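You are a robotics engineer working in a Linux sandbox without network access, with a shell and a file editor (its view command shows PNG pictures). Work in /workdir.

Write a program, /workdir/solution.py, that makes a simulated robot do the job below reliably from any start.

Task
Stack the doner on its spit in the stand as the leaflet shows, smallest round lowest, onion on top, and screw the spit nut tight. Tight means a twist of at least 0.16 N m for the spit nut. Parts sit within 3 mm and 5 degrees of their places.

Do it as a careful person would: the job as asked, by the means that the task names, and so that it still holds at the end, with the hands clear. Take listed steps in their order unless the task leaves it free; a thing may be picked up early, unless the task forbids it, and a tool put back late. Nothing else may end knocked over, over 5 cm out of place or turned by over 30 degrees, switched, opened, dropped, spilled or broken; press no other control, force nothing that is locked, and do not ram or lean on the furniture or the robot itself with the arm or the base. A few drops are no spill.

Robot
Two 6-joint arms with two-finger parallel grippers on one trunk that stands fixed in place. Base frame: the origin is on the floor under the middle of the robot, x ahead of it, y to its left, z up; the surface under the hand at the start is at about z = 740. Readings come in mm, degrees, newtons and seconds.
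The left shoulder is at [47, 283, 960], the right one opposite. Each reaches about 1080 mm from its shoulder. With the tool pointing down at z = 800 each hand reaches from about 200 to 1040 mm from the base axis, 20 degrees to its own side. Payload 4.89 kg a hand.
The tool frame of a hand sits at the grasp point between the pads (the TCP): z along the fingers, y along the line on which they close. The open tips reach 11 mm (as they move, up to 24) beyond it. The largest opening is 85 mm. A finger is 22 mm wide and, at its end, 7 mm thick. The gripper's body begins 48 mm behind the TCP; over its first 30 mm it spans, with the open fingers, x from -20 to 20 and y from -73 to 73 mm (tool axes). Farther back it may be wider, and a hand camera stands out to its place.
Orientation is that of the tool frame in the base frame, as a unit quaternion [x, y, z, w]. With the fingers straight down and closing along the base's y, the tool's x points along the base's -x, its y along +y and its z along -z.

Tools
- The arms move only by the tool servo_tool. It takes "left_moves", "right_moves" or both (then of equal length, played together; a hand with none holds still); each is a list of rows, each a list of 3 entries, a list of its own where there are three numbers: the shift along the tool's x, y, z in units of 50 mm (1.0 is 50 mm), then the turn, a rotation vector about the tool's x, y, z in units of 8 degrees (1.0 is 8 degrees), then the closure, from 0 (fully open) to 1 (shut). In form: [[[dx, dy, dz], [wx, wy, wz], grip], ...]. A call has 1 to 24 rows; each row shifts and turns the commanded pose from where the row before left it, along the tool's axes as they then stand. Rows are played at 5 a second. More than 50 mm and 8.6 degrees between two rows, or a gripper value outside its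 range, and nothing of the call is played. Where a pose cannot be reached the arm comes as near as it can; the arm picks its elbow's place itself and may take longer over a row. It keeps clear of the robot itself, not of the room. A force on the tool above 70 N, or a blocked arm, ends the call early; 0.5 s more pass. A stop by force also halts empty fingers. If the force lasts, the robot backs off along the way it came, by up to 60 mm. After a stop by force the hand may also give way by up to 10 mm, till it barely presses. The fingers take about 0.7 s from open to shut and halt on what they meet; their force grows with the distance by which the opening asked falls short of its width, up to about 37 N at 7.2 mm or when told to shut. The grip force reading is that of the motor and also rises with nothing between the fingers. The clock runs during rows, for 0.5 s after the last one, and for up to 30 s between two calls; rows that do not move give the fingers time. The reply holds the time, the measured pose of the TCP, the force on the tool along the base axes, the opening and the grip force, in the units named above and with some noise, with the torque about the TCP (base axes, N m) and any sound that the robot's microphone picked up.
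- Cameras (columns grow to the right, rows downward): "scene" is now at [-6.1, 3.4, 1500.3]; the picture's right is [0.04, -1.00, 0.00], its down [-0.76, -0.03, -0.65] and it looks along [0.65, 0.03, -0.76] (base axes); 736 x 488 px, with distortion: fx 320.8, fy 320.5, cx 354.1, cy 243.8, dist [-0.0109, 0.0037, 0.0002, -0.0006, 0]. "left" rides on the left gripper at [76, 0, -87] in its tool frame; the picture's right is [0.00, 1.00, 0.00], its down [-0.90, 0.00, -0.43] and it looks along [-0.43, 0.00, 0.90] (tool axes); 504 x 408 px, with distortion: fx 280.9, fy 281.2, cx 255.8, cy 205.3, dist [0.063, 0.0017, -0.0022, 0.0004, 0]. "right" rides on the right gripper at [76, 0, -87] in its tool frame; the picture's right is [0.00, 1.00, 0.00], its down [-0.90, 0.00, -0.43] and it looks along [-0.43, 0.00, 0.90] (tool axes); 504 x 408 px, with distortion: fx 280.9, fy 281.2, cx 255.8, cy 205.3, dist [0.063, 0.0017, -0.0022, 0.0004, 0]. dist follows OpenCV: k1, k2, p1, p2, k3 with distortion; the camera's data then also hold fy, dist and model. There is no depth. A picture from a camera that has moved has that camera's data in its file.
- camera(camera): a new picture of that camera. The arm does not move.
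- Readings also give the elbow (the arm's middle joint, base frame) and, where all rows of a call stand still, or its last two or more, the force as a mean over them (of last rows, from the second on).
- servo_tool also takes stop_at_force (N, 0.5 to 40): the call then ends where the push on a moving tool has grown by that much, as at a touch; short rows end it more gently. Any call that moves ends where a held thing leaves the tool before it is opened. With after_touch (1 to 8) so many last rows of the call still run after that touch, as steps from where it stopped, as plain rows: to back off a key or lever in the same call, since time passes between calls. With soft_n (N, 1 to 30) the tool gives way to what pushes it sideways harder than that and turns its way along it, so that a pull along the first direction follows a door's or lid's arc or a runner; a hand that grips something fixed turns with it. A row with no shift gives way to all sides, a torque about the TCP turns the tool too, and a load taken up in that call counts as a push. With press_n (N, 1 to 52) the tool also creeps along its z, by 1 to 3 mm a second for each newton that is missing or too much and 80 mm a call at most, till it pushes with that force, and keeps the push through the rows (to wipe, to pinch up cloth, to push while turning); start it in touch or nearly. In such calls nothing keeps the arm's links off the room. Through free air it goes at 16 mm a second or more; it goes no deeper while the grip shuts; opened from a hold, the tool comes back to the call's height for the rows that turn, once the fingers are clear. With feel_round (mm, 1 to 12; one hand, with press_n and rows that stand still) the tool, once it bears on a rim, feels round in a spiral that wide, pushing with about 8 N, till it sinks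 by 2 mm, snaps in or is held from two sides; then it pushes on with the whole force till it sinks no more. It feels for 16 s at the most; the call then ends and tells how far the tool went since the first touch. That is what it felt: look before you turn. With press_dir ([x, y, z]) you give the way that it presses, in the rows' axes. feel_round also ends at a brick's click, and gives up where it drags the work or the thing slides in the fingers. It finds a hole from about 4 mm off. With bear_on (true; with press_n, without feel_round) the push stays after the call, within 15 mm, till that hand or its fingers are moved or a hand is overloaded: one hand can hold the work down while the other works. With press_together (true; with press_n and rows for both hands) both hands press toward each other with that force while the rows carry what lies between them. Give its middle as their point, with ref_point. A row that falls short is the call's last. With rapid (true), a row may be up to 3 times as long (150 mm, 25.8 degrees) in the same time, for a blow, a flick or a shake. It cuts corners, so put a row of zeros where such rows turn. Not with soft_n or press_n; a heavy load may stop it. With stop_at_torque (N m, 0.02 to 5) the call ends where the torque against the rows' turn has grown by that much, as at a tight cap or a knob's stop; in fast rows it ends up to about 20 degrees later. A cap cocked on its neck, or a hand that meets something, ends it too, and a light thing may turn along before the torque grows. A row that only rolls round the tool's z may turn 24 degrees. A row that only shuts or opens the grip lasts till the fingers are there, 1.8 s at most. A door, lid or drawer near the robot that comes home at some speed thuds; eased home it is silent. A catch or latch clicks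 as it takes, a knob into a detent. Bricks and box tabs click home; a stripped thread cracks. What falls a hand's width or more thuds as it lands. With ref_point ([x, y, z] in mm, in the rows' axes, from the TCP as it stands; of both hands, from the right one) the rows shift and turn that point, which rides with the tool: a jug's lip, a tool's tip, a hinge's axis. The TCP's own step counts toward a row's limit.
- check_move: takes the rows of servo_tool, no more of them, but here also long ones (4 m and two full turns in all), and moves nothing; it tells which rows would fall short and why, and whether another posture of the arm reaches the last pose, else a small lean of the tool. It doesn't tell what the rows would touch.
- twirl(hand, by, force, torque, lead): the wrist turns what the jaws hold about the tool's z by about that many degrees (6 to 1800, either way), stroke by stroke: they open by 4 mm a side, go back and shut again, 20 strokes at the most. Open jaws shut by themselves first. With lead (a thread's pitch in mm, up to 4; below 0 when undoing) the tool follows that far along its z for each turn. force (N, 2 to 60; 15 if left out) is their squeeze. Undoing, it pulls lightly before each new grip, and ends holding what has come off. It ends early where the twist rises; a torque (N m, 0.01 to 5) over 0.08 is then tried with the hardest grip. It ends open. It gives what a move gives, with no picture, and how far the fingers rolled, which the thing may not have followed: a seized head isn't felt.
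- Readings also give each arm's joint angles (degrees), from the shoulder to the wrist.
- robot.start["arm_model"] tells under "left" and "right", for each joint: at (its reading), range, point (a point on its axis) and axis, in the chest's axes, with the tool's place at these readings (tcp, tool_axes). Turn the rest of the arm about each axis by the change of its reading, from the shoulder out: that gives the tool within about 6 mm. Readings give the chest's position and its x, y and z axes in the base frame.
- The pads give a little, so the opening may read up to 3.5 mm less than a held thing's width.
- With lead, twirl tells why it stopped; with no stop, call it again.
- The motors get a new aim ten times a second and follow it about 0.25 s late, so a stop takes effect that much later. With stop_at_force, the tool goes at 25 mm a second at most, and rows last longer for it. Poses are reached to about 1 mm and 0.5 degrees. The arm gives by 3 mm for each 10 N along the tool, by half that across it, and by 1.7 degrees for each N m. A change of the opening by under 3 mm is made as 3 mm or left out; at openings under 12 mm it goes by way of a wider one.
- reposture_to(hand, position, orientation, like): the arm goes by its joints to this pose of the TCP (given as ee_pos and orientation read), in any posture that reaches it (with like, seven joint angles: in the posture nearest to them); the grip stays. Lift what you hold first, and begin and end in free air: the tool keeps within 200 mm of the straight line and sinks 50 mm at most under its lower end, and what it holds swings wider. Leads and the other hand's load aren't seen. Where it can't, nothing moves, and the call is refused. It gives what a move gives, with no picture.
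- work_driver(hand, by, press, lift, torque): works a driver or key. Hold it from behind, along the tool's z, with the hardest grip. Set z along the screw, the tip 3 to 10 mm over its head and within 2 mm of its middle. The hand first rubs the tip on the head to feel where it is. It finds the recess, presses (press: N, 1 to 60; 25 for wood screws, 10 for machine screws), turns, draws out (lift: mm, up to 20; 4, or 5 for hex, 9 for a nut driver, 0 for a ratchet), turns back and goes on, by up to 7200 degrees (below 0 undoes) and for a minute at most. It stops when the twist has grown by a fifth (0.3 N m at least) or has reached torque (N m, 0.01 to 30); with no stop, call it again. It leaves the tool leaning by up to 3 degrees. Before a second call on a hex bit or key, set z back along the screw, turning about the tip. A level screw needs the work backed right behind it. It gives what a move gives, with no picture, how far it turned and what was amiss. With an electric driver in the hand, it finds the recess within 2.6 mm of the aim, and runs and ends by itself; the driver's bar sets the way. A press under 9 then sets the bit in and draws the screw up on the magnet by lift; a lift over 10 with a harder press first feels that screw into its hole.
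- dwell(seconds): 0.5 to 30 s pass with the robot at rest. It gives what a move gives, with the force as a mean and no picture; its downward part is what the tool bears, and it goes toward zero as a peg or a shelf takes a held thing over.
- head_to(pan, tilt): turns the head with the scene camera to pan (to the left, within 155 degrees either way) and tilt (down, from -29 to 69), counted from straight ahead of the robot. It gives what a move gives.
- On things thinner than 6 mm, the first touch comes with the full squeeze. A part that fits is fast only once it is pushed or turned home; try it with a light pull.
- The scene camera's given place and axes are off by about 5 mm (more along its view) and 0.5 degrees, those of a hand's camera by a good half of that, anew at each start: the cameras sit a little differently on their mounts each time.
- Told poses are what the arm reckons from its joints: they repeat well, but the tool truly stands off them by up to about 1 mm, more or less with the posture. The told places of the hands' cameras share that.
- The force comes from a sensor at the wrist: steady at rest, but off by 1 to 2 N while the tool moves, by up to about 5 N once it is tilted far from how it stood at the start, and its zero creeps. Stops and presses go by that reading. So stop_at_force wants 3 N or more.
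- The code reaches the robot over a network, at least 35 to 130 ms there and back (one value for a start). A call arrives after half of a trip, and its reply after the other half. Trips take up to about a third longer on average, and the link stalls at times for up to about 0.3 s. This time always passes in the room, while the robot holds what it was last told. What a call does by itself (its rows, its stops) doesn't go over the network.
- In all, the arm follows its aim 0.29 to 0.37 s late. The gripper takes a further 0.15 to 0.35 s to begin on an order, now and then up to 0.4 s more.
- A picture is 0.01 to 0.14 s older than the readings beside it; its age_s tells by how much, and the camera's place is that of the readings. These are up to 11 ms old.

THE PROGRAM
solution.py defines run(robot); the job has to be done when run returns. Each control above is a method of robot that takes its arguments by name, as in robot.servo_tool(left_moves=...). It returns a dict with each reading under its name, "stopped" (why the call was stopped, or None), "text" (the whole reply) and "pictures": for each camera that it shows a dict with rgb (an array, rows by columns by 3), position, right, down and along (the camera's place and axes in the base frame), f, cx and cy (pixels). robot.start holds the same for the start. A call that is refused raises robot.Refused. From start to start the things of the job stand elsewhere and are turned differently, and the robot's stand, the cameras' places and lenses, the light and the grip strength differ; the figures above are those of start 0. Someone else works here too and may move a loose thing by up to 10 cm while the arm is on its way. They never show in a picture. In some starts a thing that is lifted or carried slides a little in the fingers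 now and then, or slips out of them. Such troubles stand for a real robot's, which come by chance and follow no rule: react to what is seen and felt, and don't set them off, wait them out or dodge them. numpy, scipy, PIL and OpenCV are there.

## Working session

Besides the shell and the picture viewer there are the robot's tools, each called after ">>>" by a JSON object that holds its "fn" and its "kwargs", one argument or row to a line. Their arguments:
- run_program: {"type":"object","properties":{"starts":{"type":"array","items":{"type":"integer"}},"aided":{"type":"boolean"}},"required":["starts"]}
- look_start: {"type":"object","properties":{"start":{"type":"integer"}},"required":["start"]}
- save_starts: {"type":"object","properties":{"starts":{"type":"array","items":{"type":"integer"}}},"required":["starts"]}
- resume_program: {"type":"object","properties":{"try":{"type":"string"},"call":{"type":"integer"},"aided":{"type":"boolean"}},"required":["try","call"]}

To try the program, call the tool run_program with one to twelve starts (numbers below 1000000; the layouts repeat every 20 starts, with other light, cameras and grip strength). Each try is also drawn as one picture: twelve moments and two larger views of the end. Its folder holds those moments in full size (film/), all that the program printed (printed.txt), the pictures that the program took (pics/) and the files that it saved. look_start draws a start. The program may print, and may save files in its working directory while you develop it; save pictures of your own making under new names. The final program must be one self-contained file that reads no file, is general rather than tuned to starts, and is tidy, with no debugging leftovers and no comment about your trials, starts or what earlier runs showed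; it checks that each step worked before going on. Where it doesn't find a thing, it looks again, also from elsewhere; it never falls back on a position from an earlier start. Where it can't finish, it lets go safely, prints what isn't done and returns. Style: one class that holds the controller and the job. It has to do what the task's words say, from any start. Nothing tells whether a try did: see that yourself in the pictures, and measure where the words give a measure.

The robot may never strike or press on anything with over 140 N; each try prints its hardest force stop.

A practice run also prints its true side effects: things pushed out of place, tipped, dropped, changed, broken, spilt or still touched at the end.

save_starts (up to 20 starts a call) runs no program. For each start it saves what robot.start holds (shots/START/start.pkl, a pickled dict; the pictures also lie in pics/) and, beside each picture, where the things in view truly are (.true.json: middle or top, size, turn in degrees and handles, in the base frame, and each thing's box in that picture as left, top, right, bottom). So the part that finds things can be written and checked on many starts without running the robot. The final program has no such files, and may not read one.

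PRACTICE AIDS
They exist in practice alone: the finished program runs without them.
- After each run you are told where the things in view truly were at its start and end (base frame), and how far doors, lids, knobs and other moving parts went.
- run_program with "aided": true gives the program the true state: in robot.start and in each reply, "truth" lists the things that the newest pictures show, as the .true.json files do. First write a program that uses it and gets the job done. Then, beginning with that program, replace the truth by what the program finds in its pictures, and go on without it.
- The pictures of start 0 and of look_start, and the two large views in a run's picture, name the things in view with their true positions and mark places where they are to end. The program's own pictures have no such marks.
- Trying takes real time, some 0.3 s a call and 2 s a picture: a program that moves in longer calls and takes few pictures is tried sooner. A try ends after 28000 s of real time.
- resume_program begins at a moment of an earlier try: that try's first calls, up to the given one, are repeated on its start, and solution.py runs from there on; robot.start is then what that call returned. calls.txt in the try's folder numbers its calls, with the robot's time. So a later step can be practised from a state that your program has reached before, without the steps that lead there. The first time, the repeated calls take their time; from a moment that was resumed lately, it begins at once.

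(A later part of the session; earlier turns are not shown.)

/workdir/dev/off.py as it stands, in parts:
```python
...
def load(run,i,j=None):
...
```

```bash
cd /workdir/dev; cat dbg.py; cat off.py; cat build.sh
```

```text
# ---------------------------------------------------------------- development harness
CHEAT = False
import pickle, time, sys, traceback
np.set_printoptions(precision=2, suppress=True, linewidth=200)


class Debug(DonerJob):
    count = 0
    truth = {}

    def say(self, *a):
        print(f"[{self.now['time_s']:6.1f} {time.time() - self.t0:5.0f}]", *a, flush=True)

    def look(self, camera):
        reply = self.robot.camera(camera=camera)
        view = self.make_view(camera, reply["pictures"][camera])
        self.truth = {t["name"]: t for t in reply.get("truth", [])}
        self.count += 1
        view.id, view.drawn = self.count, 0
        shot = {k: v for k, v in reply["pictures"][camera].items() if k != "rgb"}
        cv2.imwrite(f"v{view.id:03d}.png", np.ascontiguousarray(reply["pictures"][camera]["rgb"][..., ::-1]))
        pickle.dump(dict(camera=camera, shot=shot, now={k: v for k, v in self.now.items() if k != "pictures"}, mount=self.mount,
                         white=self.white, origin=self.origin, yaw=self.yaw, truth=self.truth,
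                         parts=[(p.at, p.axes, p.grasp, p.match) for p in self.parts], done=len(self.done)), open(f"v{view.id:03d}.pkl", "wb"))
        return view

    def fit(self, views, part, frame, freedom):
        before = part.at
        share = super().fit(views, part, frame, freedom)
        who = sys._getframe(1).f_code.co_name
        if who not in ("find_rounds", "stand_in"):
            true = [t for n, t in self.truth.items() if part.name in n and not (part.name == "spit" and n != "doner spit")]
            self.say(" fit", who, part.name, [v.id for v in views], f"{share:.2f}", part.at, "by", part.at - before, "axis", part.axes[:, 2],
                     *(("err", part.at - true[0]["centre"], "tilt", true[0].get("tilt")) if true else ()))
            ims = []
            for v in views:
                im = cv2.resize(np.clip(v.rgb[..., ::-1], 0, 255).astype(np.uint8), None, fx=2, fy=2, interpolation=cv2.INTER_CUBIC)
                for q in self.outline(v, part, True)[1][::2]:
                    cv2.circle(im, tuple(int(n) for n in np.rint(q * 2 + .5)), 1, (0, 255, 255), -1)
                ims.append(im)
            cv2.imwrite(f"f{max(v.id for v in views):03d}_{who}.jpg", np.hstack(ims))
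        return share

    def play(self, hand, rows, **options):
        try:
            return super().play(hand, rows, **options)
        finally:
            n = self.now
            if n["stopped"] or options or (n[hand + "_finger_force"] > 2 and len(rows) > 1):
                self.say("  ", hand, sys._getframe(3).f_code.co_name, n[hand + "_ee_pos"], "F", n[hand + "_contact_force"], "T", n[hand + "_wrist_torque"], "w", n[hand + "_width"], n[hand + "_finger_force"], (n["stopped"] or "")[:110])
            if "ound" in n["text"].replace("round", ""):
                self.say("SOUND", n["text"][-200:].replace("\n", " "))

    def move(self, hand, *goals, **options):
        try:
            return super().move(hand, *goals, **options)
        except RuntimeError:
            self.say("MOVE FAILED", sys._getframe(1).f_code.co_name, sys._getframe(2).f_code.co_name, goals[-1][0], self.now[hand + "_ee_pos"], self.now[hand + "_joint angles"], self.now["text"][-300:])
            raise

    def measure_grasp(self, hand):
        part = self.held[hand]; old = part.grasp
        out = super().measure_grasp(hand)
        self.say(" grasp", part.name, old[0], "->", part.grasp[0], "turn", turn_vector(part.grasp[1] @ old[1].T))
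        true = [t for n, t in self.truth.items() if part.name in n and not (part.name == "spit" and n != "doner spit")]
        if true and CHEAT:
            at, axes = self.pose(hand)
            err = part.at - true[0]["centre"]
            if np.linalg.norm(err[:2]) > 1.5:
                part.grasp = axes.T @ (np.array(true[0]["centre"]) - at), part.grasp[1]
                self.say(" CHEAT", err)
        return out

    def twist(self, hand):
        t = super().twist(hand)
        self.say("   twist", t, self.now[hand + "_contact_force"], self.now[hand + "_joint angles"][6])
        return t

    def solve_mount(self, hand, views):
        out = super().solve_mount(hand, views)
        self.say("mount", hand, len(views), out, self.mount[hand])
        return out

    def install(self, part):
        self.say("=====", part.name, part.at, round(part.match, 2))
        return super().install(part)


def run(robot):
    job = Debug(robot)
    job.t0 = time.time()
    try:
        job.run()
    except Exception:
        traceback.print_exc(file=sys.stdout)
    job.say("end")
    print(" " * 2500 + "|")
import pickle,json,glob,time,sys,os
exec(open('/workdir/dev/p1.py').read()+open('/workdir/dev/p2.py').read()+open('/workdir/dev/p3.py').read())
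np.set_printoptions(precision=2, suppress=True, linewidth=200)
def job(start): return DonerJob(SimpleNamespace(start=start))
def truth(s):
    T={}
    for c in ('scene','left','right'):
        for t in json.load(open(f'/workdir/shots/{s}/pics/000_{c}.true.json'))['things']: T[t['name']]=t
    d=np.subtract(T['medium chicken round']['centre'],T['small chicken round']['centre']); yaw=np.degrees(np.arctan2(-d[0],d[1]))
    return T,np.array(T['doner spit']['centre'])+turn(Z*yaw)@[180,9.5,-28],yaw
def old(j,f,cam,w=85):
    d=pickle.load(open(f,'rb')); p=d['pic']; now=dict(j.now)
    for h in SIDE: now[h+'_ee_pos']=[0,0,3000]
    if cam!='scene':
        C=np.array([p['right'],p['down'],p['along']]).T; Ct=np.array([[0,1,0],[-.903,0,-.4295],[-.4295,0,.903]]).T
        R=Rotation.from_matrix(C@Ct.T); now[cam+'_orientation']=R.as_quat(); now[cam+'_ee_pos']=np.array(p['position'])-R.as_matrix()@CAMERA_AT; now[cam+'_width']=w
    j.now=now; return j.make_view(cam,p)
def overlay(j,view,parts=(),sc=1):
    im=np.clip(view.rgb[...,::-1],0,255).astype(np.uint8); im[view.hidden>0,0]=110
    im=cv2.resize(im,None,fx=sc,fy=sc,interpolation=cv2.INTER_CUBIC)
    for p in parts:
        for q in j.outline(view,p,True)[1][::2]: cv2.circle(im,tuple(np.rint((q+.5)*sc-.5).astype(int)),1 if sc>1.4 else 0,(0,255,255),-1)
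    return im
def sheet(ims,cols,out='/workdir/v/a.png'):
    h=max(i.shape[0] for i in ims);w=max(i.shape[1] for i in ims)
    W=np.zeros((h*((len(ims)+cols-1)//cols),w*cols,3),np.uint8)
    for k,i in enumerate(ims): W[(k//cols)*h:(k//cols)*h+i.shape[0],(k%cols)*w:(k%cols)*w+i.shape[1]]=i
    cv2.imwrite(out,W)
def load(run,i,j=None):
    d=pickle.load(open(f'/workdir/runs/{run}/v{i:03d}.pkl','rb'))
    if j is None:
        j=job(d['now']); j.mount,j.white,j.origin,j.yaw=d['mount'],d['white'],d['origin'],d['yaw']; j.balanced=set(j.mount)
        for p,(a,x,g,m) in zip(j.parts,d['parts']): p.at,p.axes,p.grasp,p.match=a,x,g,m
        j.done=j.parts[:d['done']]
    j.now=d['now']; v=j.make_view(d['camera'],dict(d['shot'],rgb=cv2.imread(f'/workdir/runs/{run}/v{i:03d}.png')[...,::-1])); v.truth=d['truth']; v.now=d['now']
    return j,v
#!/bin/bash
cd /workdir/dev
if [ "$1" = final ]; then cat p1.py p2.py p3.py > ../solution.py; else cat p1.py p2.py p3.py dbg.py > ../solution.py; fi
python3 -m py_compile ../solution.py && wc -l ../solution.py
```

```bash
cd /workdir; grep -av "^ *$" runs/012_start0/printed.txt | cut -c1-230 | sed -n '1,200p' | grep -an "" | sed -n '1,110p'
```

```text
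1:[  30.9    29] mount left 7 [697.79 -28.7   -4.13] [ 0.93 -1.71  0.28 -0.14 -0.15  0.08]
2:[  55.3    50] mount right 7 [697.22 -29.03  -4.16] [-0.99 -2.26  2.1   0.11 -0.02  0.4 ]
3:[  55.3    51] ===== spit [0. 0. 0.] 0.0
4:[  59.2    55]  fit pick_spit spit [18] 0.49 [515.89 -20.58 767.89] by [ 0.28 -0.67 -0.11] axis [0.1  0.99 0.  ] err [-1.11  4.42 -0.11] tilt 90
5:[  65.2    60]  fit pick_spit spit [18, 19] 0.62 [517.04 -26.04 766.63] by [ 1.15 -5.45 -1.25] axis [0.07 1.   0.04] err [ 0.04 -1.04 -1.37] tilt 90
6:[  69.3    62]    right take [517.8, -20.2, 777.0] F [0.5, 0.1, 0.1] T [0.01, 0.06, -0.02] w 40.5 0.0 
7:[  73.0    66]    right shift [517.4, -20.0, 817.3] F [1.1, -0.3, -4.2] T [-0.08, 0.13, -0.1] w 12.0 36.6 
8:[  74.9    68]    right install_spit [517.1, -21.1, 970.3] F [0.4, 0.3, -4.6] T [-0.16, 0.06, -0.04] w 12.0 37.1 
9:[  78.6    73]    right install_spit [686.8, -28.6, 975.8] F [2.4, 0.7, -1.4] T [0.02, 0.48, 0.01] w 12.0 36.4 
10:[  83.2    77]    right lower [687.6, -28.3, 933.3] F [3.1, 0.5, -1.6] T [0.03, 0.49, 0.02] w 12.0 37.0 
11:[  83.2    79]  fit measure_grasp spit [20, 21] 0.63 [697.61 -29.41 929.56] by [ 0.48 -0.36  0.5 ] axis [0.04 0.01 1.  ] err [ 0.61 -0.41  0.56] tilt 178
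12:[  83.2    79]  grasp spit [ 0.43  0.   11.91] -> [-1.76 -0.33 10.6 ] turn [ 0.34  2.34 -0.13]
13:[  84.7    80]    right lower [687.8, -28.6, 914.1] F [2.2, 0.2, -1.4] T [0.09, 0.45, 0.07] w 12.0 37.2 
14:[  87.7    83]    right shift [687.7, -28.2, 868.7] F [4.2, 1.0, 1.3] T [0.02, 0.32, -0.01] w 12.0 36.8 stopped in row 2 (right hand): the force on the tool changed by as much as was asked; the commanded pose now l
15:[  90.2    87]  fit sits_on_stack spit [22, 23] 0.66 [697.22 -28.61 865.6 ] by [-0.29  0.26  0.6 ] axis [ 0.02 -0.    1.  ] err [ 0.22 -0.61  0.6 ] tilt 180
16:[ 104.4    98] ===== plate [682.18 156.83 795.  ] 0.9
17:[ 111.4   104]  fit pick_disc plate [26] 0.95 [682.19 156.89 795.  ] by [0.   0.05 0.  ] axis [-0.07 -1.    0.  ] err [ 2.19 -0.11  0.  ] tilt 90
18:[ 115.3   107]    left take [639.4, 160.1, 810.4] F [1.6, -2.0, 0.2] T [0.15, 0.15, 0.22] w 12.7 0.0 
19:[ 119.2   114]    left shift [639.0, 159.9, 845.6] F [1.6, -3.1, -2.4] T [0.22, 0.23, 0.35] w 4.0 33.7 
20:[ 121.5   118]    left install_disc [638.5, 160.1, 1040.2] F [2.0, -1.8, -3.3] T [0.14, 0.11, 0.19] w 4.0 34.2 
21:[ 125.8   128]    left install_disc [661.6, -1.0, 1023.9] F [3.0, -3.4, -2.2] T [0.09, 0.1, 0.08] w 4.0 34.2 
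22:[ 126.9   130]    left lower [661.8, -0.1, 1006.0] F [3.4, -3.8, -1.8] T [0.14, 0.14, 0.09] w 4.0 34.0 
23:[ 126.9   131]  fit measure_grasp plate [27, 28] 0.83 [ 696.76  -28.24 1005.83] by [ 0.87 -0.03 -0.04] axis [0.01 0.   1.  ] err [ 0.76 -0.24 -0.17] tilt 179
24:[ 126.9   131]  grasp plate [ 0.14  0.   45.69] -> [-0.39  0.03 44.88] turn [ 60.11  -0.02 169.33]
25:[ 128.2   133]    left lower [662.1, -1.3, 989.9] F [3.1, -3.6, -2.4] T [0.08, 0.06, 0.09] w 4.0 33.9 
26:[ 131.4   137]    left shift [662.8, -1.6, 935.7] F [3.0, -3.5, 1.1] T [0.0, -0.04, 0.08] w 4.0 33.8 stopped in row 2 (left hand): the force on the tool changed by as much as was asked; the commanded pose now li
27:[ 132.5   138]    left lower [662.7, -1.5, 935.7] F [3.0, -3.6, 0.6] T [0.01, -0.03, 0.09] w 4.0 34.6 
28:[ 134.5   141]    left lower [662.4, -1.4, 943.2] F [3.2, -3.3, -2.8] T [0.03, 0.03, 0.05] w 4.0 33.6 
29:[ 136.8   144]    left shift [663.0, -1.5, 935.6] F [2.8, -3.0, 0.6] T [0.07, 0.05, 0.04] w 4.0 34.7 stopped in row 1 (left hand): the force on the tool changed by as much as was asked; the commanded pose now li
30:[ 137.9   146]    left lower [662.9, -1.5, 935.6] F [2.9, -2.9, 0.8] T [0.08, 0.08, 0.01] w 4.0 34.6 
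31:[ 139.9   149]    left lower [662.4, -1.2, 943.3] F [2.9, -3.6, -3.1] T [0.01, -0.01, 0.1] w 4.0 34.0 
32:[ 142.2   152]    left shift [663.0, -0.6, 935.7] F [2.9, -2.9, 0.2] T [0.01, -0.01, 0.02] w 4.0 33.7 stopped in row 1 (left hand): the force on the tool changed by as much as was asked; the commanded pose now li
33:[ 143.3   153]    left lower [662.8, -0.6, 935.7] F [3.0, -2.7, 0.6] T [0.06, 0.04, -0.01] w 4.0 34.1 
34:[ 145.3   156]    left lower [662.6, -0.4, 943.5] F [3.0, -3.0, -3.3] T [-0.01, -0.03, 0.03] w 4.0 34.1 
35:[ 147.6   159]    left shift [662.7, -0.6, 935.5] F [2.6, -3.0, 1.6] T [0.04, 0.05, 0.07] w 4.0 34.0 stopped in row 1 (left hand): the force on the tool changed by as much as was asked; the commanded pose now li
36:[ 148.7   160]    left lower [662.6, -0.5, 935.5] F [3.1, -2.9, 0.5] T [0.04, 0.05, 0.01] w 4.0 34.1 
37:[ 150.7   163]    left lower [662.4, -0.2, 942.9] F [3.2, -3.0, -2.4] T [0.07, 0.07, 0.01] w 4.0 34.3 
38:[ 152.9   166]    left shift [662.8, -0.4, 935.7] F [3.5, -2.7, 1.4] T [0.04, 0.06, -0.06] w 4.0 33.7 stopped in row 1 (left hand): the force on the tool changed by as much as was asked; the commanded pose now li
39:[ 154.1   167]    left lower [662.6, -0.4, 935.7] F [3.5, -3.0, 0.7] T [0.01, 0.02, -0.03] w 4.0 34.3 
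40:[ 156.1   170]    left lower [662.6, -0.2, 943.1] F [3.0, -3.1, -2.8] T [0.04, 0.02, 0.03] w 4.0 33.6 
41:[ 158.8   173]    left shift [662.4, -0.3, 990.0] F [3.4, -3.4, -2.6] T [0.06, 0.04, 0.01] w 4.0 33.6 
42:[ 160.0   174]    left lower [662.6, -1.0, 1006.5] F [3.1, -3.4, -3.0] T [0.02, 0.01, 0.06] w 4.0 33.5 
43:[ 160.0   176]  fit measure_grasp plate [29, 30] 0.83 [ 697.76  -29.   1006.36] by [ 0.13  0.05 -0.13] axis [0. 0. 1.] err [ 0.76 -0.   -0.64] tilt 180
44:[ 160.0   176]  grasp plate [-0.39  0.03 44.88] -> [-0.51  0.16 44.94] turn [-0.1   0.35 -0.17]
45:[ 161.3   177]    left lower [662.4, -1.1, 990.3] F [3.1, -3.6, -2.0] T [0.1, 0.11, 0.1] w 4.0 34.3 
46:[ 164.6   181]    left shift [662.6, -1.4, 935.7] F [3.0, -3.3, 0.9] T [0.04, 0.06, 0.06] w 4.0 34.1 stopped in row 2 (left hand): the force on the tool changed by as much as was asked; the commanded pose now li
47:[ 165.7   183]    left lower [662.5, -1.4, 935.7] F [3.3, -3.3, 1.0] T [0.08, 0.1, 0.02] w 4.0 34.1 
48:[ 167.7   185]    left lower [661.8, -1.3, 943.4] F [3.0, -3.0, -2.6] T [0.05, 0.05, 0.03] w 4.0 34.3 
49:[ 169.9   188]    left shift [662.7, -1.4, 935.7] F [3.3, -2.7, 1.1] T [0.02, 0.03, -0.05] w 4.0 34.4 stopped in row 1 (left hand): the force on the tool changed by as much as was asked; the commanded pose now li
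50:[ 171.1   190]    left lower [662.5, -1.4, 935.6] F [3.2, -3.0, 0.8] T [0.04, 0.05, 0.0] w 4.0 33.8 
51:[ 173.1   192]    left lower [662.3, -1.1, 943.2] F [3.6, -3.2, -2.9] T [0.03, 0.02, 0.0] w 4.0 33.6 
52:[ 175.3   195]    left shift [662.3, -1.5, 935.7] F [3.3, -2.7, 1.7] T [0.05, 0.08, 0.0] w 4.0 33.8 stopped in row 1 (left hand): the force on the tool changed by as much as was asked; the commanded pose now li
53:[ 176.4   196]    left lower [662.2, -1.5, 935.7] F [3.2, -2.6, 1.1] T [0.05, 0.06, -0.02] w 4.0 34.0 
54:[ 178.4   199]    left lower [661.8, -1.3, 943.6] F [3.4, -3.2, -2.9] T [0.02, 0.0, 0.0] w 4.0 34.0 
55:[ 180.7   202]    left shift [662.2, -1.2, 935.6] F [2.8, -2.9, 0.2] T [0.04, 0.07, 0.02] w 4.0 34.0 stopped in row 1 (left hand): the force on the tool changed by as much as was asked; the commanded pose now li
56:[ 181.8   203]    left lower [662.1, -1.2, 935.6] F [3.2, -3.0, 0.8] T [0.07, 0.1, 0.0] w 4.0 33.9 
57:[ 183.8   206]    left lower [662.0, -1.2, 943.2] F [3.0, -3.5, -3.0] T [0.02, 0.01, 0.1] w 4.0 33.8 
58:[ 186.1   209]    left shift [662.2, -0.7, 935.7] F [3.3, -3.3, 0.4] T [0.02, 0.03, 0.03] w 4.0 33.8 stopped in row 1 (left hand): the force on the tool changed by as much as was asked; the commanded pose now li
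59:[ 187.2   211]    left lower [662.1, -0.7, 935.7] F [3.0, -3.4, 0.4] T [0.05, 0.07, 0.06] w 4.0 33.6 
60:[ 189.2   214]    left lower [662.0, -0.6, 943.3] F [2.9, -3.2, -2.6] T [0.04, 0.05, 0.06] w 4.0 34.0 
61:[ 192.0   218]    left shift [661.9, -0.4, 990.8] F [3.4, -3.6, -2.7] T [0.05, 0.03, 0.07] w 4.0 33.7 
62:[ 193.1   220]    left lower [662.1, -1.5, 1005.8] F [3.1, -3.2, -2.4] T [0.07, 0.08, 0.03] w 4.0 34.3 
63:[ 193.1   221]  fit measure_grasp plate [31, 32] 0.80 [ 697.19  -29.31 1005.37] by [-0.07  0.19 -0.29] axis [ 0.01 -0.    1.  ] err [ 0.19 -0.31 -0.63] tilt 180
64:[ 193.1   221]  grasp plate [-0.51  0.16 44.94] -> [-0.62  0.46 44.77] turn [-0.4  -0.3  -0.13]
65:[ 194.4   223]    left lower [663.8, -1.6, 990.2] F [3.2, -3.6, -1.6] T [0.15, 0.16, 0.09] w 4.0 34.0 
66:[ 197.6   229]    left shift [664.6, -1.1, 935.7] F [2.5, -3.2, 2.1] T [0.0, 0.05, 0.05] w 4.0 33.9 stopped in row 2 (left hand): the force on the tool changed by as much as was asked; the commanded pose now li
67:[ 198.7   230]    left lower [663.5, -1.1, 935.6] F [3.3, -3.2, 0.1] T [0.02, 0.05, -0.02] w 4.0 34.3 
68:[ 200.7   233]    left lower [664.0, -1.0, 943.5] F [2.9, -3.3, -2.9] T [0.03, 0.01, 0.06] w 4.0 34.1 
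69:[ 203.0   237]    left shift [664.2, -1.4, 935.6] F [2.5, -2.8, 2.3] T [0.02, 0.06, 0.0] w 4.0 33.9 stopped in row 1 (left hand): the force on the tool changed by as much as was asked; the commanded pose now li
70:[ 204.1   238]    left lower [664.2, -1.3, 935.6] F [3.0, -2.9, 1.3] T [0.02, 0.05, -0.02] w 4.0 34.5 
71:[ 206.1   241]    left lower [664.2, -1.4, 943.2] F [3.7, -3.5, -2.9] T [0.03, 0.03, 0.03] w 4.0 33.9 
72:[ 208.4   244]    left shift [664.0, -0.5, 935.7] F [3.4, -3.7, 0.8] T [0.07, 0.11, 0.05] w 4.0 34.2 stopped in row 1 (left hand): the force on the tool changed by as much as was asked; the commanded pose now li
73:[ 209.5   245]    left lower [663.9, -0.5, 935.7] F [2.9, -3.7, 0.8] T [0.07, 0.1, 0.08] w 4.0 34.1 
74:[ 211.5   248]    left lower [663.5, -0.4, 943.1] F [2.4, -3.3, -2.5] T [0.05, 0.06, 0.11] w 4.0 34.6 
75:[ 213.8   252]    left shift [664.9, -0.9, 935.6] F [2.7, -3.1, 1.6] T [-0.01, 0.05, 0.05] w 4.0 34.2 stopped in row 1 (left hand): the force on the tool changed by as much as was asked; the commanded pose now li
76:[ 214.9   253]    left lower [664.6, -0.9, 935.6] F [2.7, -3.4, 1.0] T [0.04, 0.09, 0.08] w 4.0 34.0 
77:[ 216.9   256]    left lower [664.2, -0.6, 943.4] F [3.3, -3.4, -2.7] T [0.05, 0.03, 0.04] w 4.0 34.2 
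78:[ 219.2   259]    left shift [664.3, -1.1, 935.8] F [2.9, -3.2, 1.6] T [-0.01, 0.03, 0.02] w 4.0 33.8 stopped in row 1 (left hand): the force on the tool changed by as much as was asked; the commanded pose now li
79:[ 220.2   261]    left lower [664.2, -1.0, 935.8] F [3.0, -3.4, 0.7] T [-0.02, 0.02, 0.04] w 4.0 33.9 
80:[ 222.3   264]    left lower [664.0, -0.9, 943.4] F [3.0, -3.4, -2.1] T [0.1, 0.1, 0.07] w 4.0 34.3 
81:[ 225.1   268]    left shift [663.9, -0.5, 990.5] F [3.2, -3.0, -3.0] T [0.02, 0.0, 0.0] w 4.0 33.9 
82:[ 226.2   269]    left lower [661.7, -0.7, 1006.0] F [3.6, -2.9, -2.3] T [0.08, 0.09, -0.04] w 4.0 34.2 
83:[ 226.2   270]  fit measure_grasp plate [33, 34] 0.86 [ 696.98  -28.79 1005.97] by [ 0.3  -0.14  0.03] axis [0. 0. 1.] err [ 0.98 -0.79 -0.03] tilt 180
84:[ 226.2   270]  grasp plate [-0.62  0.46 44.77] -> [-0.7   0.43 45.09] turn [-0.02 -0.46 -0.04]
85:[ 227.5   272]    left lower [660.4, -0.7, 990.0] F [4.0, -3.3, -1.8] T [0.13, 0.14, -0.02] w 4.0 33.9 
86:[ 230.7   276]    left shift [660.8, -1.1, 935.3] F [3.2, -3.0, 0.6] T [0.01, 0.03, 0.01] w 4.0 34.4 stopped in row 2 (left hand): the force on the tool changed by as much as was asked; the commanded pose now li
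87:[ 231.8   277]    left lower [660.5, -0.3, 935.4] F [3.2, -3.3, 0.1] T [0.0, 0.04, 0.04] w 4.0 33.7 
88:[ 233.8   280]    left lower [660.3, -0.5, 943.3] F [3.3, -3.4, -2.7] T [0.03, 0.03, 0.04] w 4.0 34.2 
89:[ 236.1   284]    left shift [661.1, -0.8, 935.4] F [2.9, -3.0, 0.8] T [-0.01, 0.04, 0.02] w 4.0 33.8 stopped in row 1 (left hand): the force on the tool changed by as much as was asked; the commanded pose now li
90:[ 237.2   285]    left lower [660.9, -0.7, 935.4] F [3.1, -2.6, 0.5] T [-0.03, 0.01, -0.05] w 4.0 33.8 
91:[ 239.2   288]    left lower [660.0, -0.3, 943.3] F [3.0, -2.9, -2.6] T [0.05, 0.04, 0.01] w 4.0 34.0 
92:[ 241.5   291]    left shift [660.6, -0.9, 935.4] F [2.7, -3.4, 0.7] T [-0.01, 0.02, 0.08] w 4.0 34.3 stopped in row 1 (left hand): the force on the tool changed by as much as was asked; the commanded pose now li
93:[ 242.6   293]    left lower [660.4, -0.8, 935.4] F [2.8, -3.4, 0.5] T [-0.02, 0.01, 0.09] w 4.0 33.7 
94:[ 244.6   295]    left lower [660.1, -0.8, 943.1] F [3.3, -3.3, -2.5] T [0.06, 0.07, 0.03] w 4.0 33.9 
95:[ 246.9   298]    left shift [660.9, -1.1, 935.4] F [3.3, -3.6, 0.9] T [-0.01, 0.04, 0.06] w 4.0 34.4 stopped in row 1 (left hand): the force on the tool changed by as much as was asked; the commanded pose now li
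96:[ 248.0   300]    left lower [659.6, -0.1, 935.3] F [3.3, -3.4, -0.2] T [-0.02, 0.03, 0.03] w 4.0 33.8 
97:[ 250.0   303]    left lower [659.6, 0.2, 942.9] F [3.2, -3.0, -2.7] T [0.04, 0.05, 0.01] w 4.0 33.9 
98:[ 252.3   306]    left shift [661.0, -0.9, 935.3] F [2.5, -2.8, 0.8] T [0.09, 0.14, 0.03] w 4.0 34.2 stopped in row 1 (left hand): the force on the tool changed by as much as was asked; the commanded pose now li
99:[ 253.4   307]    left lower [660.0, -0.8, 935.3] F [3.3, -3.1, 0.1] T [0.08, 0.1, 0.07] w 4.0 34.6 
100:[ 255.4   310]    left lower [659.9, -0.8, 942.7] F [3.3, -3.4, -2.8] T [0.02, 0.02, 0.05] w 4.0 34.2 
101:[ 258.2   315]    left shift [660.4, -0.7, 990.5] F [3.3, -3.3, -2.7] T [0.03, 0.03, 0.02] w 4.0 34.1 
102:[ 259.3   317]    left lower [662.1, -0.3, 1006.7] F [2.8, -3.2, -2.4] T [0.08, 0.07, 0.06] w 4.0 33.4 
103:[ 259.3   318]  fit measure_grasp plate [35, 36] 0.85 [ 697.57  -27.99 1006.38] by [-0.05  0.08 -0.07] axis [ 0. -0.  1.] err [ 0.57  0.01 -0.62] tilt 180
104:[ 259.3   318]  grasp plate [-0.7   0.43 45.09] -> [-0.73  0.49 44.99] turn [ 0.01 -0.46 -0.03]
105:[ 260.6   320]    left lower [662.1, 0.5, 990.0] F [3.6, -3.0, -1.8] T [0.13, 0.14, -0.01] w 4.0 33.9 
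106:[ 263.9   324]    left shift [662.9, 0.0, 935.4] F [3.1, -3.1, 0.9] T [0.05, 0.11, 0.01] w 4.0 34.2 stopped in row 2 (left hand): the force on the tool changed by as much as was asked; the commanded pose now li
107:[ 265.0   326]    left lower [661.9, 0.7, 935.6] F [3.6, -3.7, 0.1] T [0.03, 0.1, 0.03] w 4.0 34.6 
108:[ 267.0   329]    left lower [662.5, 1.1, 943.5] F [3.1, -3.0, -2.3] T [0.07, 0.1, 0.03] w 4.0 34.4 
109:[ 269.3   331]    left shift [663.2, -0.2, 935.3] F [2.7, -3.4, 0.6] T [0.03, 0.08, 0.07] w 4.0 34.4 stopped in row 1 (left hand): the force on the tool changed by as much as was asked; the commanded pose now li
110:[ 270.4   333]    left lower [663.1, -0.2, 935.3] F [2.7, -3.2, 0.6] T [0.05, 0.11, 0.05] w 4.0 34.2 
```

```bash
cd /workdir; ls runs/012_start0 | head -30; ls runs/012_start0/film; python3 -c "
import cv2,glob,numpy as np
fs=sorted(glob.glob('/workdir/runs/012_start0/film/*'))
print(fs, cv2.imread(fs[0]).shape)
"
```

```text
calls.txt
f018_pick_spit.jpg
f019_pick_spit.jpg
f021_measure_grasp.jpg
f023_sits_on_stack.jpg
f026_pick_disc.jpg
f028_measure_grasp.jpg
f030_measure_grasp.jpg
f032_measure_grasp.jpg
f034_measure_grasp.jpg
f036_measure_grasp.jpg
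f038_measure_grasp.jpg
f040_measure_grasp.jpg
f042_measure_grasp.jpg
film
film.png
pics
printed.txt
solution.py
v001.pkl
v001.png
v002.pkl
v002.png
v003.pkl
v003.png
v004.pkl
v004.png
v005.pkl
v005.png
v006.pkl
00_0s.png
01_23s.png
02_42s.png
03_56s.png
04_82s.png
05_108s.png
06_128s.png
07_160s.png
08_199s.png
09_247s.png
10_290s.png
11_342s.png
['/workdir/runs/012_start0/film/00_0s.png', '/workdir/runs/012_start0/film/01_23s.png', '/workdir/runs/012_start0/film/02_42s.png', '/workdir/runs/012_start0/film/03_56s.png', '/workdir/runs/012_start0/film/04_82s.png', '/workdir/runs/012_start0/film/05_108s.png', '/workdir/runs/012_start0/film/06_128s.png', '/workdir/runs/012_start0/film/07_160s.png', '/workdir/runs/012_start0/film/08_199s.png', '/workdir/runs/012_start0/film/09_247s.png', '/workdir/runs/012_start0/film/10_290s.png', '/workdir/runs/012_start0/film/11_342s.png'] (400, 640, 3)
```

```bash
cd /workdir; python3 -c "
import cv2,glob,numpy as np
a=[cv2.imread('/workdir/runs/012_start0/film/'+f) for f in ('08_199s.png','09_247s.png')]
cv2.imwrite('/workdir/v/a.png',np.hstack(a))
"; grep -a "" runs/012_start0/calls.txt | sed -n 75,90p | cut -c1-200
```

```text
75 117.7 s servo_tool
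76 119.2 s servo_tool
77 121.5 s servo_tool
78 125.8 s servo_tool
79 126.9 s servo_tool
80 126.9 s camera
81 127.0 s camera
82 128.2 s servo_tool
83 131.4 s servo_tool
84 132.5 s servo_tool
85 133.4 s servo_tool
86 134.5 s servo_tool
87 135.4 s servo_tool
88 136.8 s servo_tool
89 137.9 s servo_tool
90 138.8 s servo_tool
```

View /workdir/v/a.png

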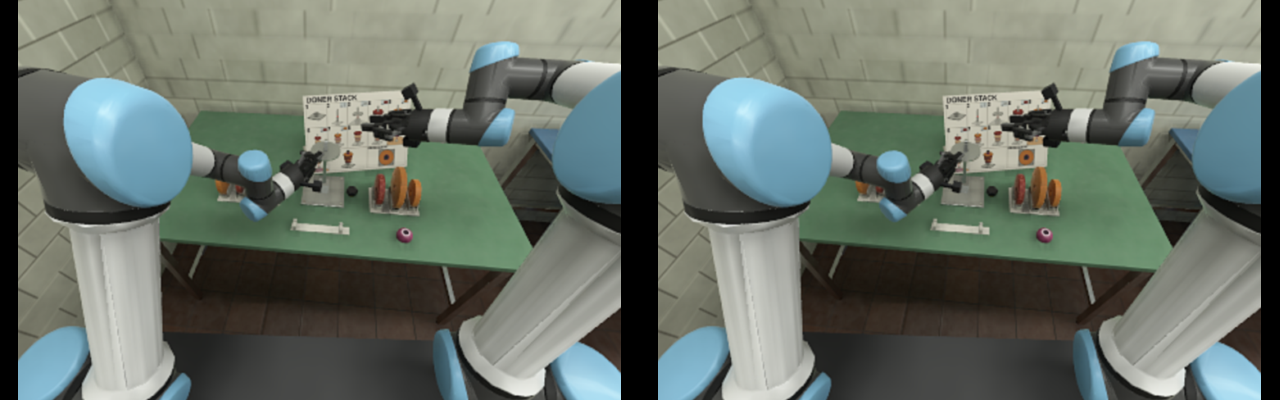

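```bash
cd /workdir; grep -a "sits_on_stack spit\|pick_spit" runs/012_start*/printed.txt | cut -c1-220; python3 -c "
import cv2,glob,numpy as np
a=[cv2.imread('/workdir/runs/012_start0/'+f) for f in ('f018_pick_spit.jpg','f023_sits_on_stack.jpg')]
a=[cv2.resize(i,None,fx=.5,fy=.5,interpolation=cv2.INTER_AREA) for i in a]
cv2.imwrite('/workdir/v/a.png',np.hstack(a))
"
```

```text
runs/012_start0/printed.txt:[  59.2    55]  fit pick_spit spit [18] 0.49 [515.89 -20.58 767.89] by [ 0.28 -0.67 -0.11] axis [0.1  0.99 0.  ] err [-1.11  4.42 -0.11] tilt 90
runs/012_start0/printed.txt:[  65.2    60]  fit pick_spit spit [18, 19] 0.62 [517.04 -26.04 766.63] by [ 1.15 -5.45 -1.25] axis [0.07 1.   0.04] err [ 0.04 -1.04 -1.37] tilt 90
runs/012_start0/printed.txt:[  90.2    87]  fit sits_on_stack spit [22, 23] 0.66 [697.22 -28.61 865.6 ] by [-0.29  0.26  0.6 ] axis [ 0.02 -0.    1.  ] err [ 0.22 -0.61  0.6 ] tilt 180
runs/012_start1/printed.txt:[  58.2    55]  fit pick_spit spit [18] 0.75 [578.12  -9.21 767.17] by [-0.25  1.07 -0.83] axis [ 0.12 -0.99  0.  ] err [ 0.12 -1.21 -0.83] tilt 90
runs/012_start1/printed.txt:[  63.8    60]  fit pick_spit spit [18, 19] 0.90 [578.47  -8.16 767.02] by [ 0.36  1.05 -0.15] axis [ 0.11 -0.99  0.01] err [ 0.47 -0.16 -0.98] tilt 90
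runs/012_start1/printed.txt:[  87.8    86]  fit sits_on_stack spit [22, 23] 0.91 [758.18  21.15 863.39] by [ 1.94 -0.01 -1.61] axis [-0.  0.  1.] err [ 3.18 -0.85 -1.61] tilt 0
runs/012_start11/printed.txt:[  60.2    56]  fit pick_spit spit [18] 0.83 [454.18  51.7  767.24] by [-0.42  0.78 -0.76] axis [ 0.03 -1.    0.  ] err [-0.82 -0.3  -0.76] tilt 90
runs/012_start11/printed.txt:[  66.1    60]  fit pick_spit spit [18, 19] 0.89 [454.46  52.15 767.17] by [ 0.28  0.45 -0.07] axis [ 0.03 -1.   -0.  ] err [-0.54  0.15 -0.83] tilt 90
runs/012_start11/printed.txt:[  91.6    88]  fit sits_on_stack spit [22, 23] 0.95 [635.05  66.97 863.88] by [ 0.52 -0.16 -1.12] axis [ 0. -0.  1.] err [ 1.05 -0.03 -1.12] tilt 0
runs/012_start19/printed.txt:[  63.3    58]  fit pick_spit spit [18] 0.90 [477.89  26.77 767.57] by [ 1.18 -0.22 -0.43] axis [-0.03 -1.    0.  ] err [-0.11 -0.23 -0.43] tilt 90
runs/012_start19/printed.txt:[  69.3    63]  fit pick_spit spit [18, 19] 0.91 [478.09  27.52 767.27] by [ 0.21  0.76 -0.3 ] axis [-0.03 -1.    0.  ] err [ 0.09  0.52 -0.73] tilt 90
runs/012_start19/printed.txt:[  95.8    92]  fit sits_on_stack spit [22, 23] 0.94 [659.62  32.19 863.29] by [ 0.96  0.74 -1.71] axis [-0.01 -0.    1.  ] err [ 1.62  0.19 -1.71] tilt 0
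runs/012_start5/printed.txt:[  61.6    60]  fit pick_spit spit [18] 0.89 [587.02  -7.58 766.94] by [-0.61 -0.38 -1.06] axis [ 0. -1.  0.] err [ 0.02 -0.58 -1.06] tilt 90
runs/012_start5/printed.txt:[  67.8    64]  fit pick_spit spit [18, 19] 0.93 [586.86  -6.83 767.13] by [-0.16  0.75  0.19] axis [ 0. -1.  0.] err [-0.14  0.17 -0.87] tilt 90
runs/012_start5/printed.txt:[  93.8    93]  fit sits_on_stack spit [22, 23] 0.94 [768.1    2.27 863.76] by [ 0.46 -0.04 -1.24] axis [-0. -0.  1.] err [ 1.1  -0.73 -1.24] tilt 0
runs/012_start8/printed.txt:[  57.9    52]  fit pick_spit spit [18] 0.80 [457.86 -22.77 766.97] by [ 0.06  1.62 -1.03] axis [ 0.02 -1.    0.  ] err [-0.14  0.23 -1.03] tilt 90
runs/012_start8/printed.txt:[  63.7    57]  fit pick_spit spit [18, 19] 0.87 [457.38 -22.27 766.64] by [-0.49  0.5  -0.33] axis [ 0.02 -1.    0.01] err [-0.62  0.73 -1.36] tilt 90
runs/012_start8/printed.txt:[  88.0    84]  fit sits_on_stack spit [22, 23] 0.94 [638.28 -11.42 864.49] by [ 0.49  0.09 -0.51] axis [-0.  0.  1.] err [ 0.28  0.58 -0.51] tilt 0
runs/012_start9/printed.txt:[  58.9    53]  fit pick_spit spit [18] 0.87 [574.93  61.27 767.17] by [-0.36 -0.27 -0.83] axis [ 0.08 -1.    0.  ] err [-0.07 -1.73 -0.83] tilt 90
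runs/012_start9/printed.txt:[  64.7    57]  fit pick_spit spit [18, 19] 0.92 [575.09  62.18 767.07] by [ 0.16  0.91 -0.1 ] axis [ 0.08 -1.    0.  ] err [ 0.09 -0.82 -0.93] tilt 90
runs/012_start9/printed.txt:[  89.9    84]  fit sits_on_stack spit [22, 23] 0.94 [755.1   85.66 863.18] by [ 1.2   0.38 -1.82] axis [-0.  0.  1.] err [ 1.1  -0.34 -1.82] tilt 0
```

View /workdir/v/a.png

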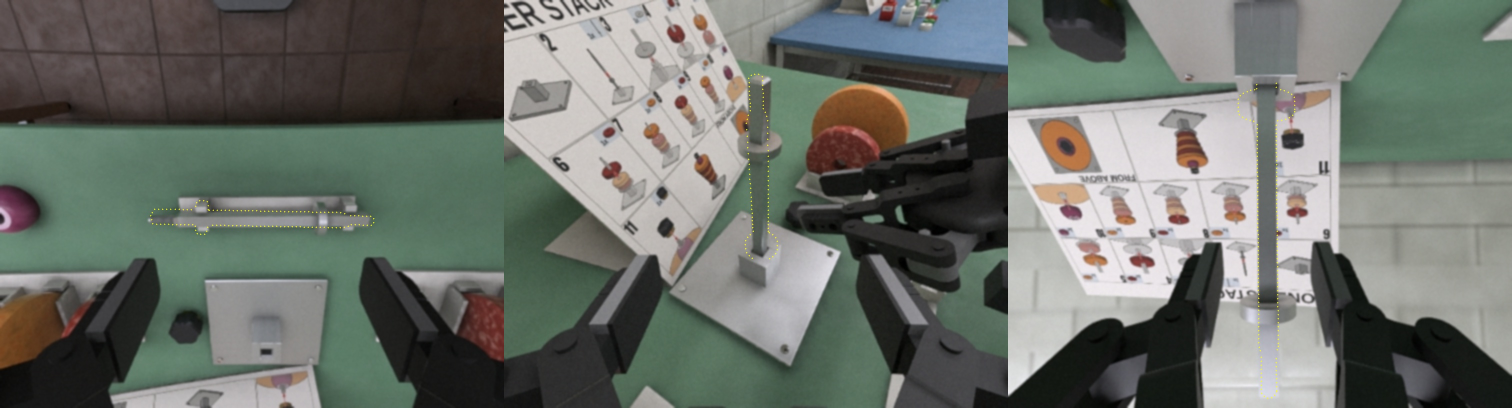

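```bash
cd /workdir; python3 -c "
import pickle,json
s=pickle.load(open('shots/0/start.pkl','rb'))
import numpy as np
for h in ('left','right'):
    m=s['arm_model'][h]
    print(h, type(m), m.keys() if isinstance(m,dict) else len(m))
    print(json.dumps(m,default=lambda a:np.round(a,2).tolist())[:1800])
print([k for k in s.keys()])
"; echo; grep -av "^ *$" runs/012_start1/printed.txt | cut -c1-200 | awk '/===== large lamb/{f=1} f' | head -40;  grep -av "^ *$" runs/012_start9/printed.txt | grep -a "sits_on\|grasp " | cut -c1-200
```

```text
left <class 'dict'> dict_keys(['at', 'range', 'point', 'axis', 'slides', 'tcp', 'tool_axes'])
{"at": [5.44, 21.4, 0.0, 81.05, 102.47, 90.0, 5.43], "range": [[-170.0, 170.0], [-95.0, 112.0], [0.0, 0.0], [2.0, 164.0], [-66.0, 273.0], [-170.0, 170.0], [-175.0, 175.0]], "point": [[60.0, 420.0, 0.0], [46.9, 282.6, 0.0], [46.9, 282.6, 0.0], [213.7, 398.3, 395.7], [594.8, 362.0, 311.2], [582.7, 235.6, 311.2], [682.3, 226.1, 211.2]], "axis": [[0.0, 0.0, -1.0], [0.0949, 0.9955, 0.0], [0.0, 0.0, 0.0], [0.0949, 0.9955, 0.0], [-0.0949, -0.9955, 0.0], [0.9955, -0.0949, 0.0004], [-0.0004, 0.0001, 1.0]], "slides": [false, false, false, false, false, false, false], "tcp": [682.4, 226.1, 69.2], "tool_axes": [[-1.0, 0.0003, -0.0004], [0.0003, 1.0, -0.0001], [0.0004, -0.0001, -1.0]]}
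right <class 'dict'> dict_keys(['at', 'range', 'point', 'axis', 'slides', 'tcp', 'tool_axes'])
{"at": [-3.88, 10.19, 0.0, 85.35, 95.56, 89.94, -3.91], "range": [[-170.0, 170.0], [-95.0, 112.0], [0.0, 0.0], [2.0, 164.0], [-66.0, 273.0], [-170.0, 170.0], [-175.0, 175.0]], "point": [[60.0, -420.0, 0.0], [69.3, -282.3, 0.0], [69.3, -282.3, 0.0], [135.5, -418.1, 418.3], [524.7, -444.5, 380.5], [533.3, -317.8, 380.5], [633.2, -324.5, 280.6]], "axis": [[0.0, 0.0, 1.0], [0.0677, 0.9977, 0.0], [0.0, 0.0, 0.0], [0.0677, 0.9977, 0.0], [-0.0677, -0.9977, 0.0], [-0.9977, 0.0677, -0.0005], [0.0006, 0.001, -1.0]], "slides": [false, false, false, false, false, false, false], "tcp": [633.2, -324.3, 138.5], "tool_axes": [[-1.0, -0.0004, -0.0006], [-0.0004, 1.0, 0.001], [0.0006, 0.001, -1.0]]}
['stopped', 'text', 'time_s', 'left_ee_pos', 'left_orientation', 'left_contact_force', 'left_wrist_torque', 'left_width', 'left_finger_force', 'left_joint angles', 'left_elbow', 'right_ee_pos', 'right_orientation', 'right_contact_force', 'right_wrist_torque', 'right_width', 'right_finger_force', 'right_joint angles', 'right_elbow', 'chest position', 'chest axes', 'head pan, tilt', 'pictures', 'arm_model']

[ 285.8   366] ===== large lamb round [697.89 262.51 813.  ] 0.99
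[ 291.0   371]  fit pick_disc large lamb round [53] 1.00 [697.56 262.48 813.  ] by [-0.33 -0.03  0.  ] axis [ 0.12 -0.99 -0.  ] err [ 0.56 -0.52  0.  ] tilt 90
[ 294.7   373]    left take [658.5, 257.9, 852.1] F [0.0, 0.6, -0.9] T [-0.08, -0.04, -0.12] w 32.3 0.0 
[ 298.2   377]    left shift [658.1, 258.0, 887.2] F [0.3, 0.8, -3.6] T [-0.1, 0.18, -0.13] w 20.3 27.7 
[ 300.2   380]    left install_disc [657.5, 258.0, 1039.7] F [0.1, 0.4, -4.3] T [-0.04, 0.09, -0.1] w 20.3 27.9 
[ 301.8   382]    left install_disc [640.3, 197.6, 1037.4] F [0.3, 1.2, -1.6] T [-0.12, -0.09, -0.22] w 0.0 19.8 stopped in row 6 (left hand): the held thing left the tool; the commanded pose is now t
the large lamb round slipped out of the fingers; trying again
[ 303.6   383]    left park [543.1, 378.7, 1059.9] F [0.7, 0.5, -1.6] T [-0.05, -0.05, -0.12] w 0.0 20.4 
[ 306.2   385] ===== large lamb round [697.56 262.48 813.  ] 0.99
[ 310.6   389]    left approach [616.3, 252.5, 1039.6] F [-0.6, 0.6, -1.1] T [-0.07, -0.11, -0.12] w 0.0 20.7 
[ 312.2   391]  fit pick_disc large lamb round [54] 0.61 [696.9  262.81 813.  ] by [-0.66  0.33  0.  ] axis [ 0.12 -0.99 -0.  ] err [-34.1   91.81  36.  ] tilt 156
[ 315.9   394]    left take [657.7, 257.8, 852.6] F [0.1, 0.8, -1.2] T [-0.09, -0.06, -0.13] w 30.7 0.0 
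the left hand did not get hold of the large lamb round; trying again
[ 325.4   400] ===== large lamb round [696.9  262.81 813.  ] 0.99
[ 331.7   406]  fit pick_disc large lamb round [55] 0.64 [696.27 263.21 813.  ] by [-0.63  0.4   0.  ] axis [ 0.12 -0.99 -0.  ] err [-34.73  92.21  36.  ] tilt 156
[ 335.4   409]    left take [656.7, 258.5, 852.4] F [-0.3, 1.0, -1.5] T [-0.11, -0.1, -0.14] w 30.7 0.1 
the left hand did not get hold of the large lamb round; trying again
[ 344.7   416] ===== large lamb round [696.27 263.21 813.  ] 0.99
[ 350.9   421]  fit pick_disc large lamb round [56] 0.62 [695.73 263.54 813.  ] by [-0.45 -0.41  0.  ] axis [ 0.12 -0.99 -0.  ] err [-35.27  92.54  36.  ] tilt 156
[ 354.7   423]    left take [656.9, 259.2, 852.4] F [-0.1, 0.5, -0.7] T [-0.07, -0.01, -0.11] w 30.7 0.0 
the left hand did not get hold of the large lamb round; trying again
[ 363.9   432] ===== large lamb round [695.73 263.54 813.  ] 0.99
[ 371.6   438]  fit pick_disc large lamb round [57] 0.67 [695.45 263.47 813.  ] by [-0.28 -0.08  0.  ] axis [ 0.12 -0.99 -0.  ] err [-35.55  92.47  36.  ] tilt 156
[ 375.3   442]    left take [655.8, 258.3, 851.9] F [0.4, 0.7, -1.3] T [-0.08, -0.02, -0.12] w 30.7 0.0 
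the left hand did not get hold of the large lamb round; trying again
stopping: the large lamb round could not be put in its place
not done: large lamb round, large chicken round, onion, nut
[ 387.1   453] end
                                                                                                                                                                                                        
[  82.7    76]  fit measure_grasp spit [20, 21] 0.95 [754.28  85.39 925.65] by [ 0.85 -0.2   0.17] axis [ 0.   -0.01  1.  ] err [ 1.28 -0.61 -1.35] tilt 0
[  82.7    76]  grasp spit [ 0.54  0.   12.33] -> [ 1.48 -0.27 12.96] turn [0.13 0.08 0.08]
[  89.9    84]  fit sits_on_stack spit [22, 23] 0.94 [755.1   85.66 863.18] by [ 1.2   0.38 -1.82] axis [-0.  0.  1.] err [ 1.1  -0.34 -1.82] tilt 0
[ 126.4   131]  fit measure_grasp plate [27, 28] 0.84 [ 754.77   86.14 1005.28] by [-1.07 -0.33 -0.2 ] axis [ 0.01 -0.    1.  ] err [0.77 0.14 0.28] tilt 179
[ 126.4   131]  grasp plate [ 0.25  0.   45.75] -> [-0.43  0.2  46.49] turn [ 59.81   0.24 169.32]
[ 141.0   155]  fit sits_on_stack plate [29, 30] 0.86 [753.28  86.11 805.44] by [-0.63  0.83 -0.56] axis [0.01 0.   1.  ] err [ 0.28 -0.89 -0.56] tilt 180
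[ 164.9   184]  fit measure_grasp small lamb round [32, 33] 0.71 [ 755.95   84.02 1013.72] by [-0.8   0.35 -0.35] axis [-0. -0.  1.] err [-0.05 -0.98 -0.28] tilt 180
[ 164.9   184]  grasp small lamb round [-0.12 -0.   41.52] -> [-0.02  0.35 43.65] turn [ 46.92   0.12 173.76]
[ 179.3   204]  fit sits_on_stack small lamb round [34, 35] 0.93 [752.52  85.07 816.5 ] by [-1.39 -0.21 -2.5 ] axis [ 0.01 -0.    1.  ] err [-0.48 -0.93 -1.5 ] tilt 180
[ 204.7   238]  fit measure_grasp small chicken round [37, 38] 0.90 [ 753.29   86.   1014.06] by [-0.25  0.65 -0.26] axis [-0.  0.  1.] err [0.29 0.   0.06] tilt 0
[ 204.7   238]  grasp small chicken round [ 0.28  0.   48.32] -> [ 0.95 -0.26 48.54] turn [-0.08  0.19 -0.04]
[ 218.1   263]  fit sits_on_stack small chicken round [39, 40] 0.94 [752.81  85.07 838.41] by [-1.09 -0.21 -2.59] axis [-0.  0.  1.] err [-0.19  0.07  0.41] tilt 0
[ 240.9   289]  fit measure_grasp medium lamb round [42, 43] 0.90 [ 754.09   86.74 1014.45] by [-0.87  0.2  -0.21] axis [-0.01  0.    1.  ] err [ 0.09 -0.26 -0.55] tilt 1
[ 240.9   289]  grasp medium lamb round [ 0.12  0.   50.4 ] -> [ 0.83 -0.21 51.36] turn [-0.26 -0.   -0.03]
[ 253.7   317]  fit sits_on_stack medium lamb round [44, 45] 0.92 [753.3   85.19 860.37] by [-0.61 -0.09 -2.63] axis [-0.01  0.01  1.  ] err [ 0.3  -0.81  0.37] tilt 0
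[ 278.4   344]  fit measure_grasp medium chicken round [47, 48] 0.93 [ 755.53   85.33 1013.41] by [-0.34 -0.05 -0.34] axis [-0.01  0.    1.  ] err [ 0.53  0.33 -0.59] tilt 180
[ 278.4   344]  grasp medium chicken round [ 0.16 -0.   53.74] -> [-1.13  0.34 54.98] turn [ -89.79    0.76 -155.73]
[ 289.9   381]  fit sits_on_stack medium chicken round [49, 50] 0.96 [752.77  85.06 882.24] by [-1.13 -0.21 -2.76] axis [-0. -0.  1.] err [-0.23 -0.94  0.24] tilt 180
[ 312.8   407]  fit measure_grasp large lamb round [52, 53] 0.91 [ 756.04   85.71 1015.26] by [-0.86 -0.58 -0.21] axis [-0.  0.  1.] err [ 0.04 -0.29 -0.74] tilt 180
[ 312.8   407]  grasp large lamb round [-0.92 -0.   55.44] -> [-1.48  0.21 56.49] turn [127.31  -0.72 127.1 ]
[ 323.6   446]  fit sits_on_stack large lamb round [54, 55] 0.94 [753.29  85.33 903.81] by [-0.61  0.05 -3.19] axis [-0.01  0.    1.  ] err [ 0.29 -0.67 -0.19] tilt 180
```

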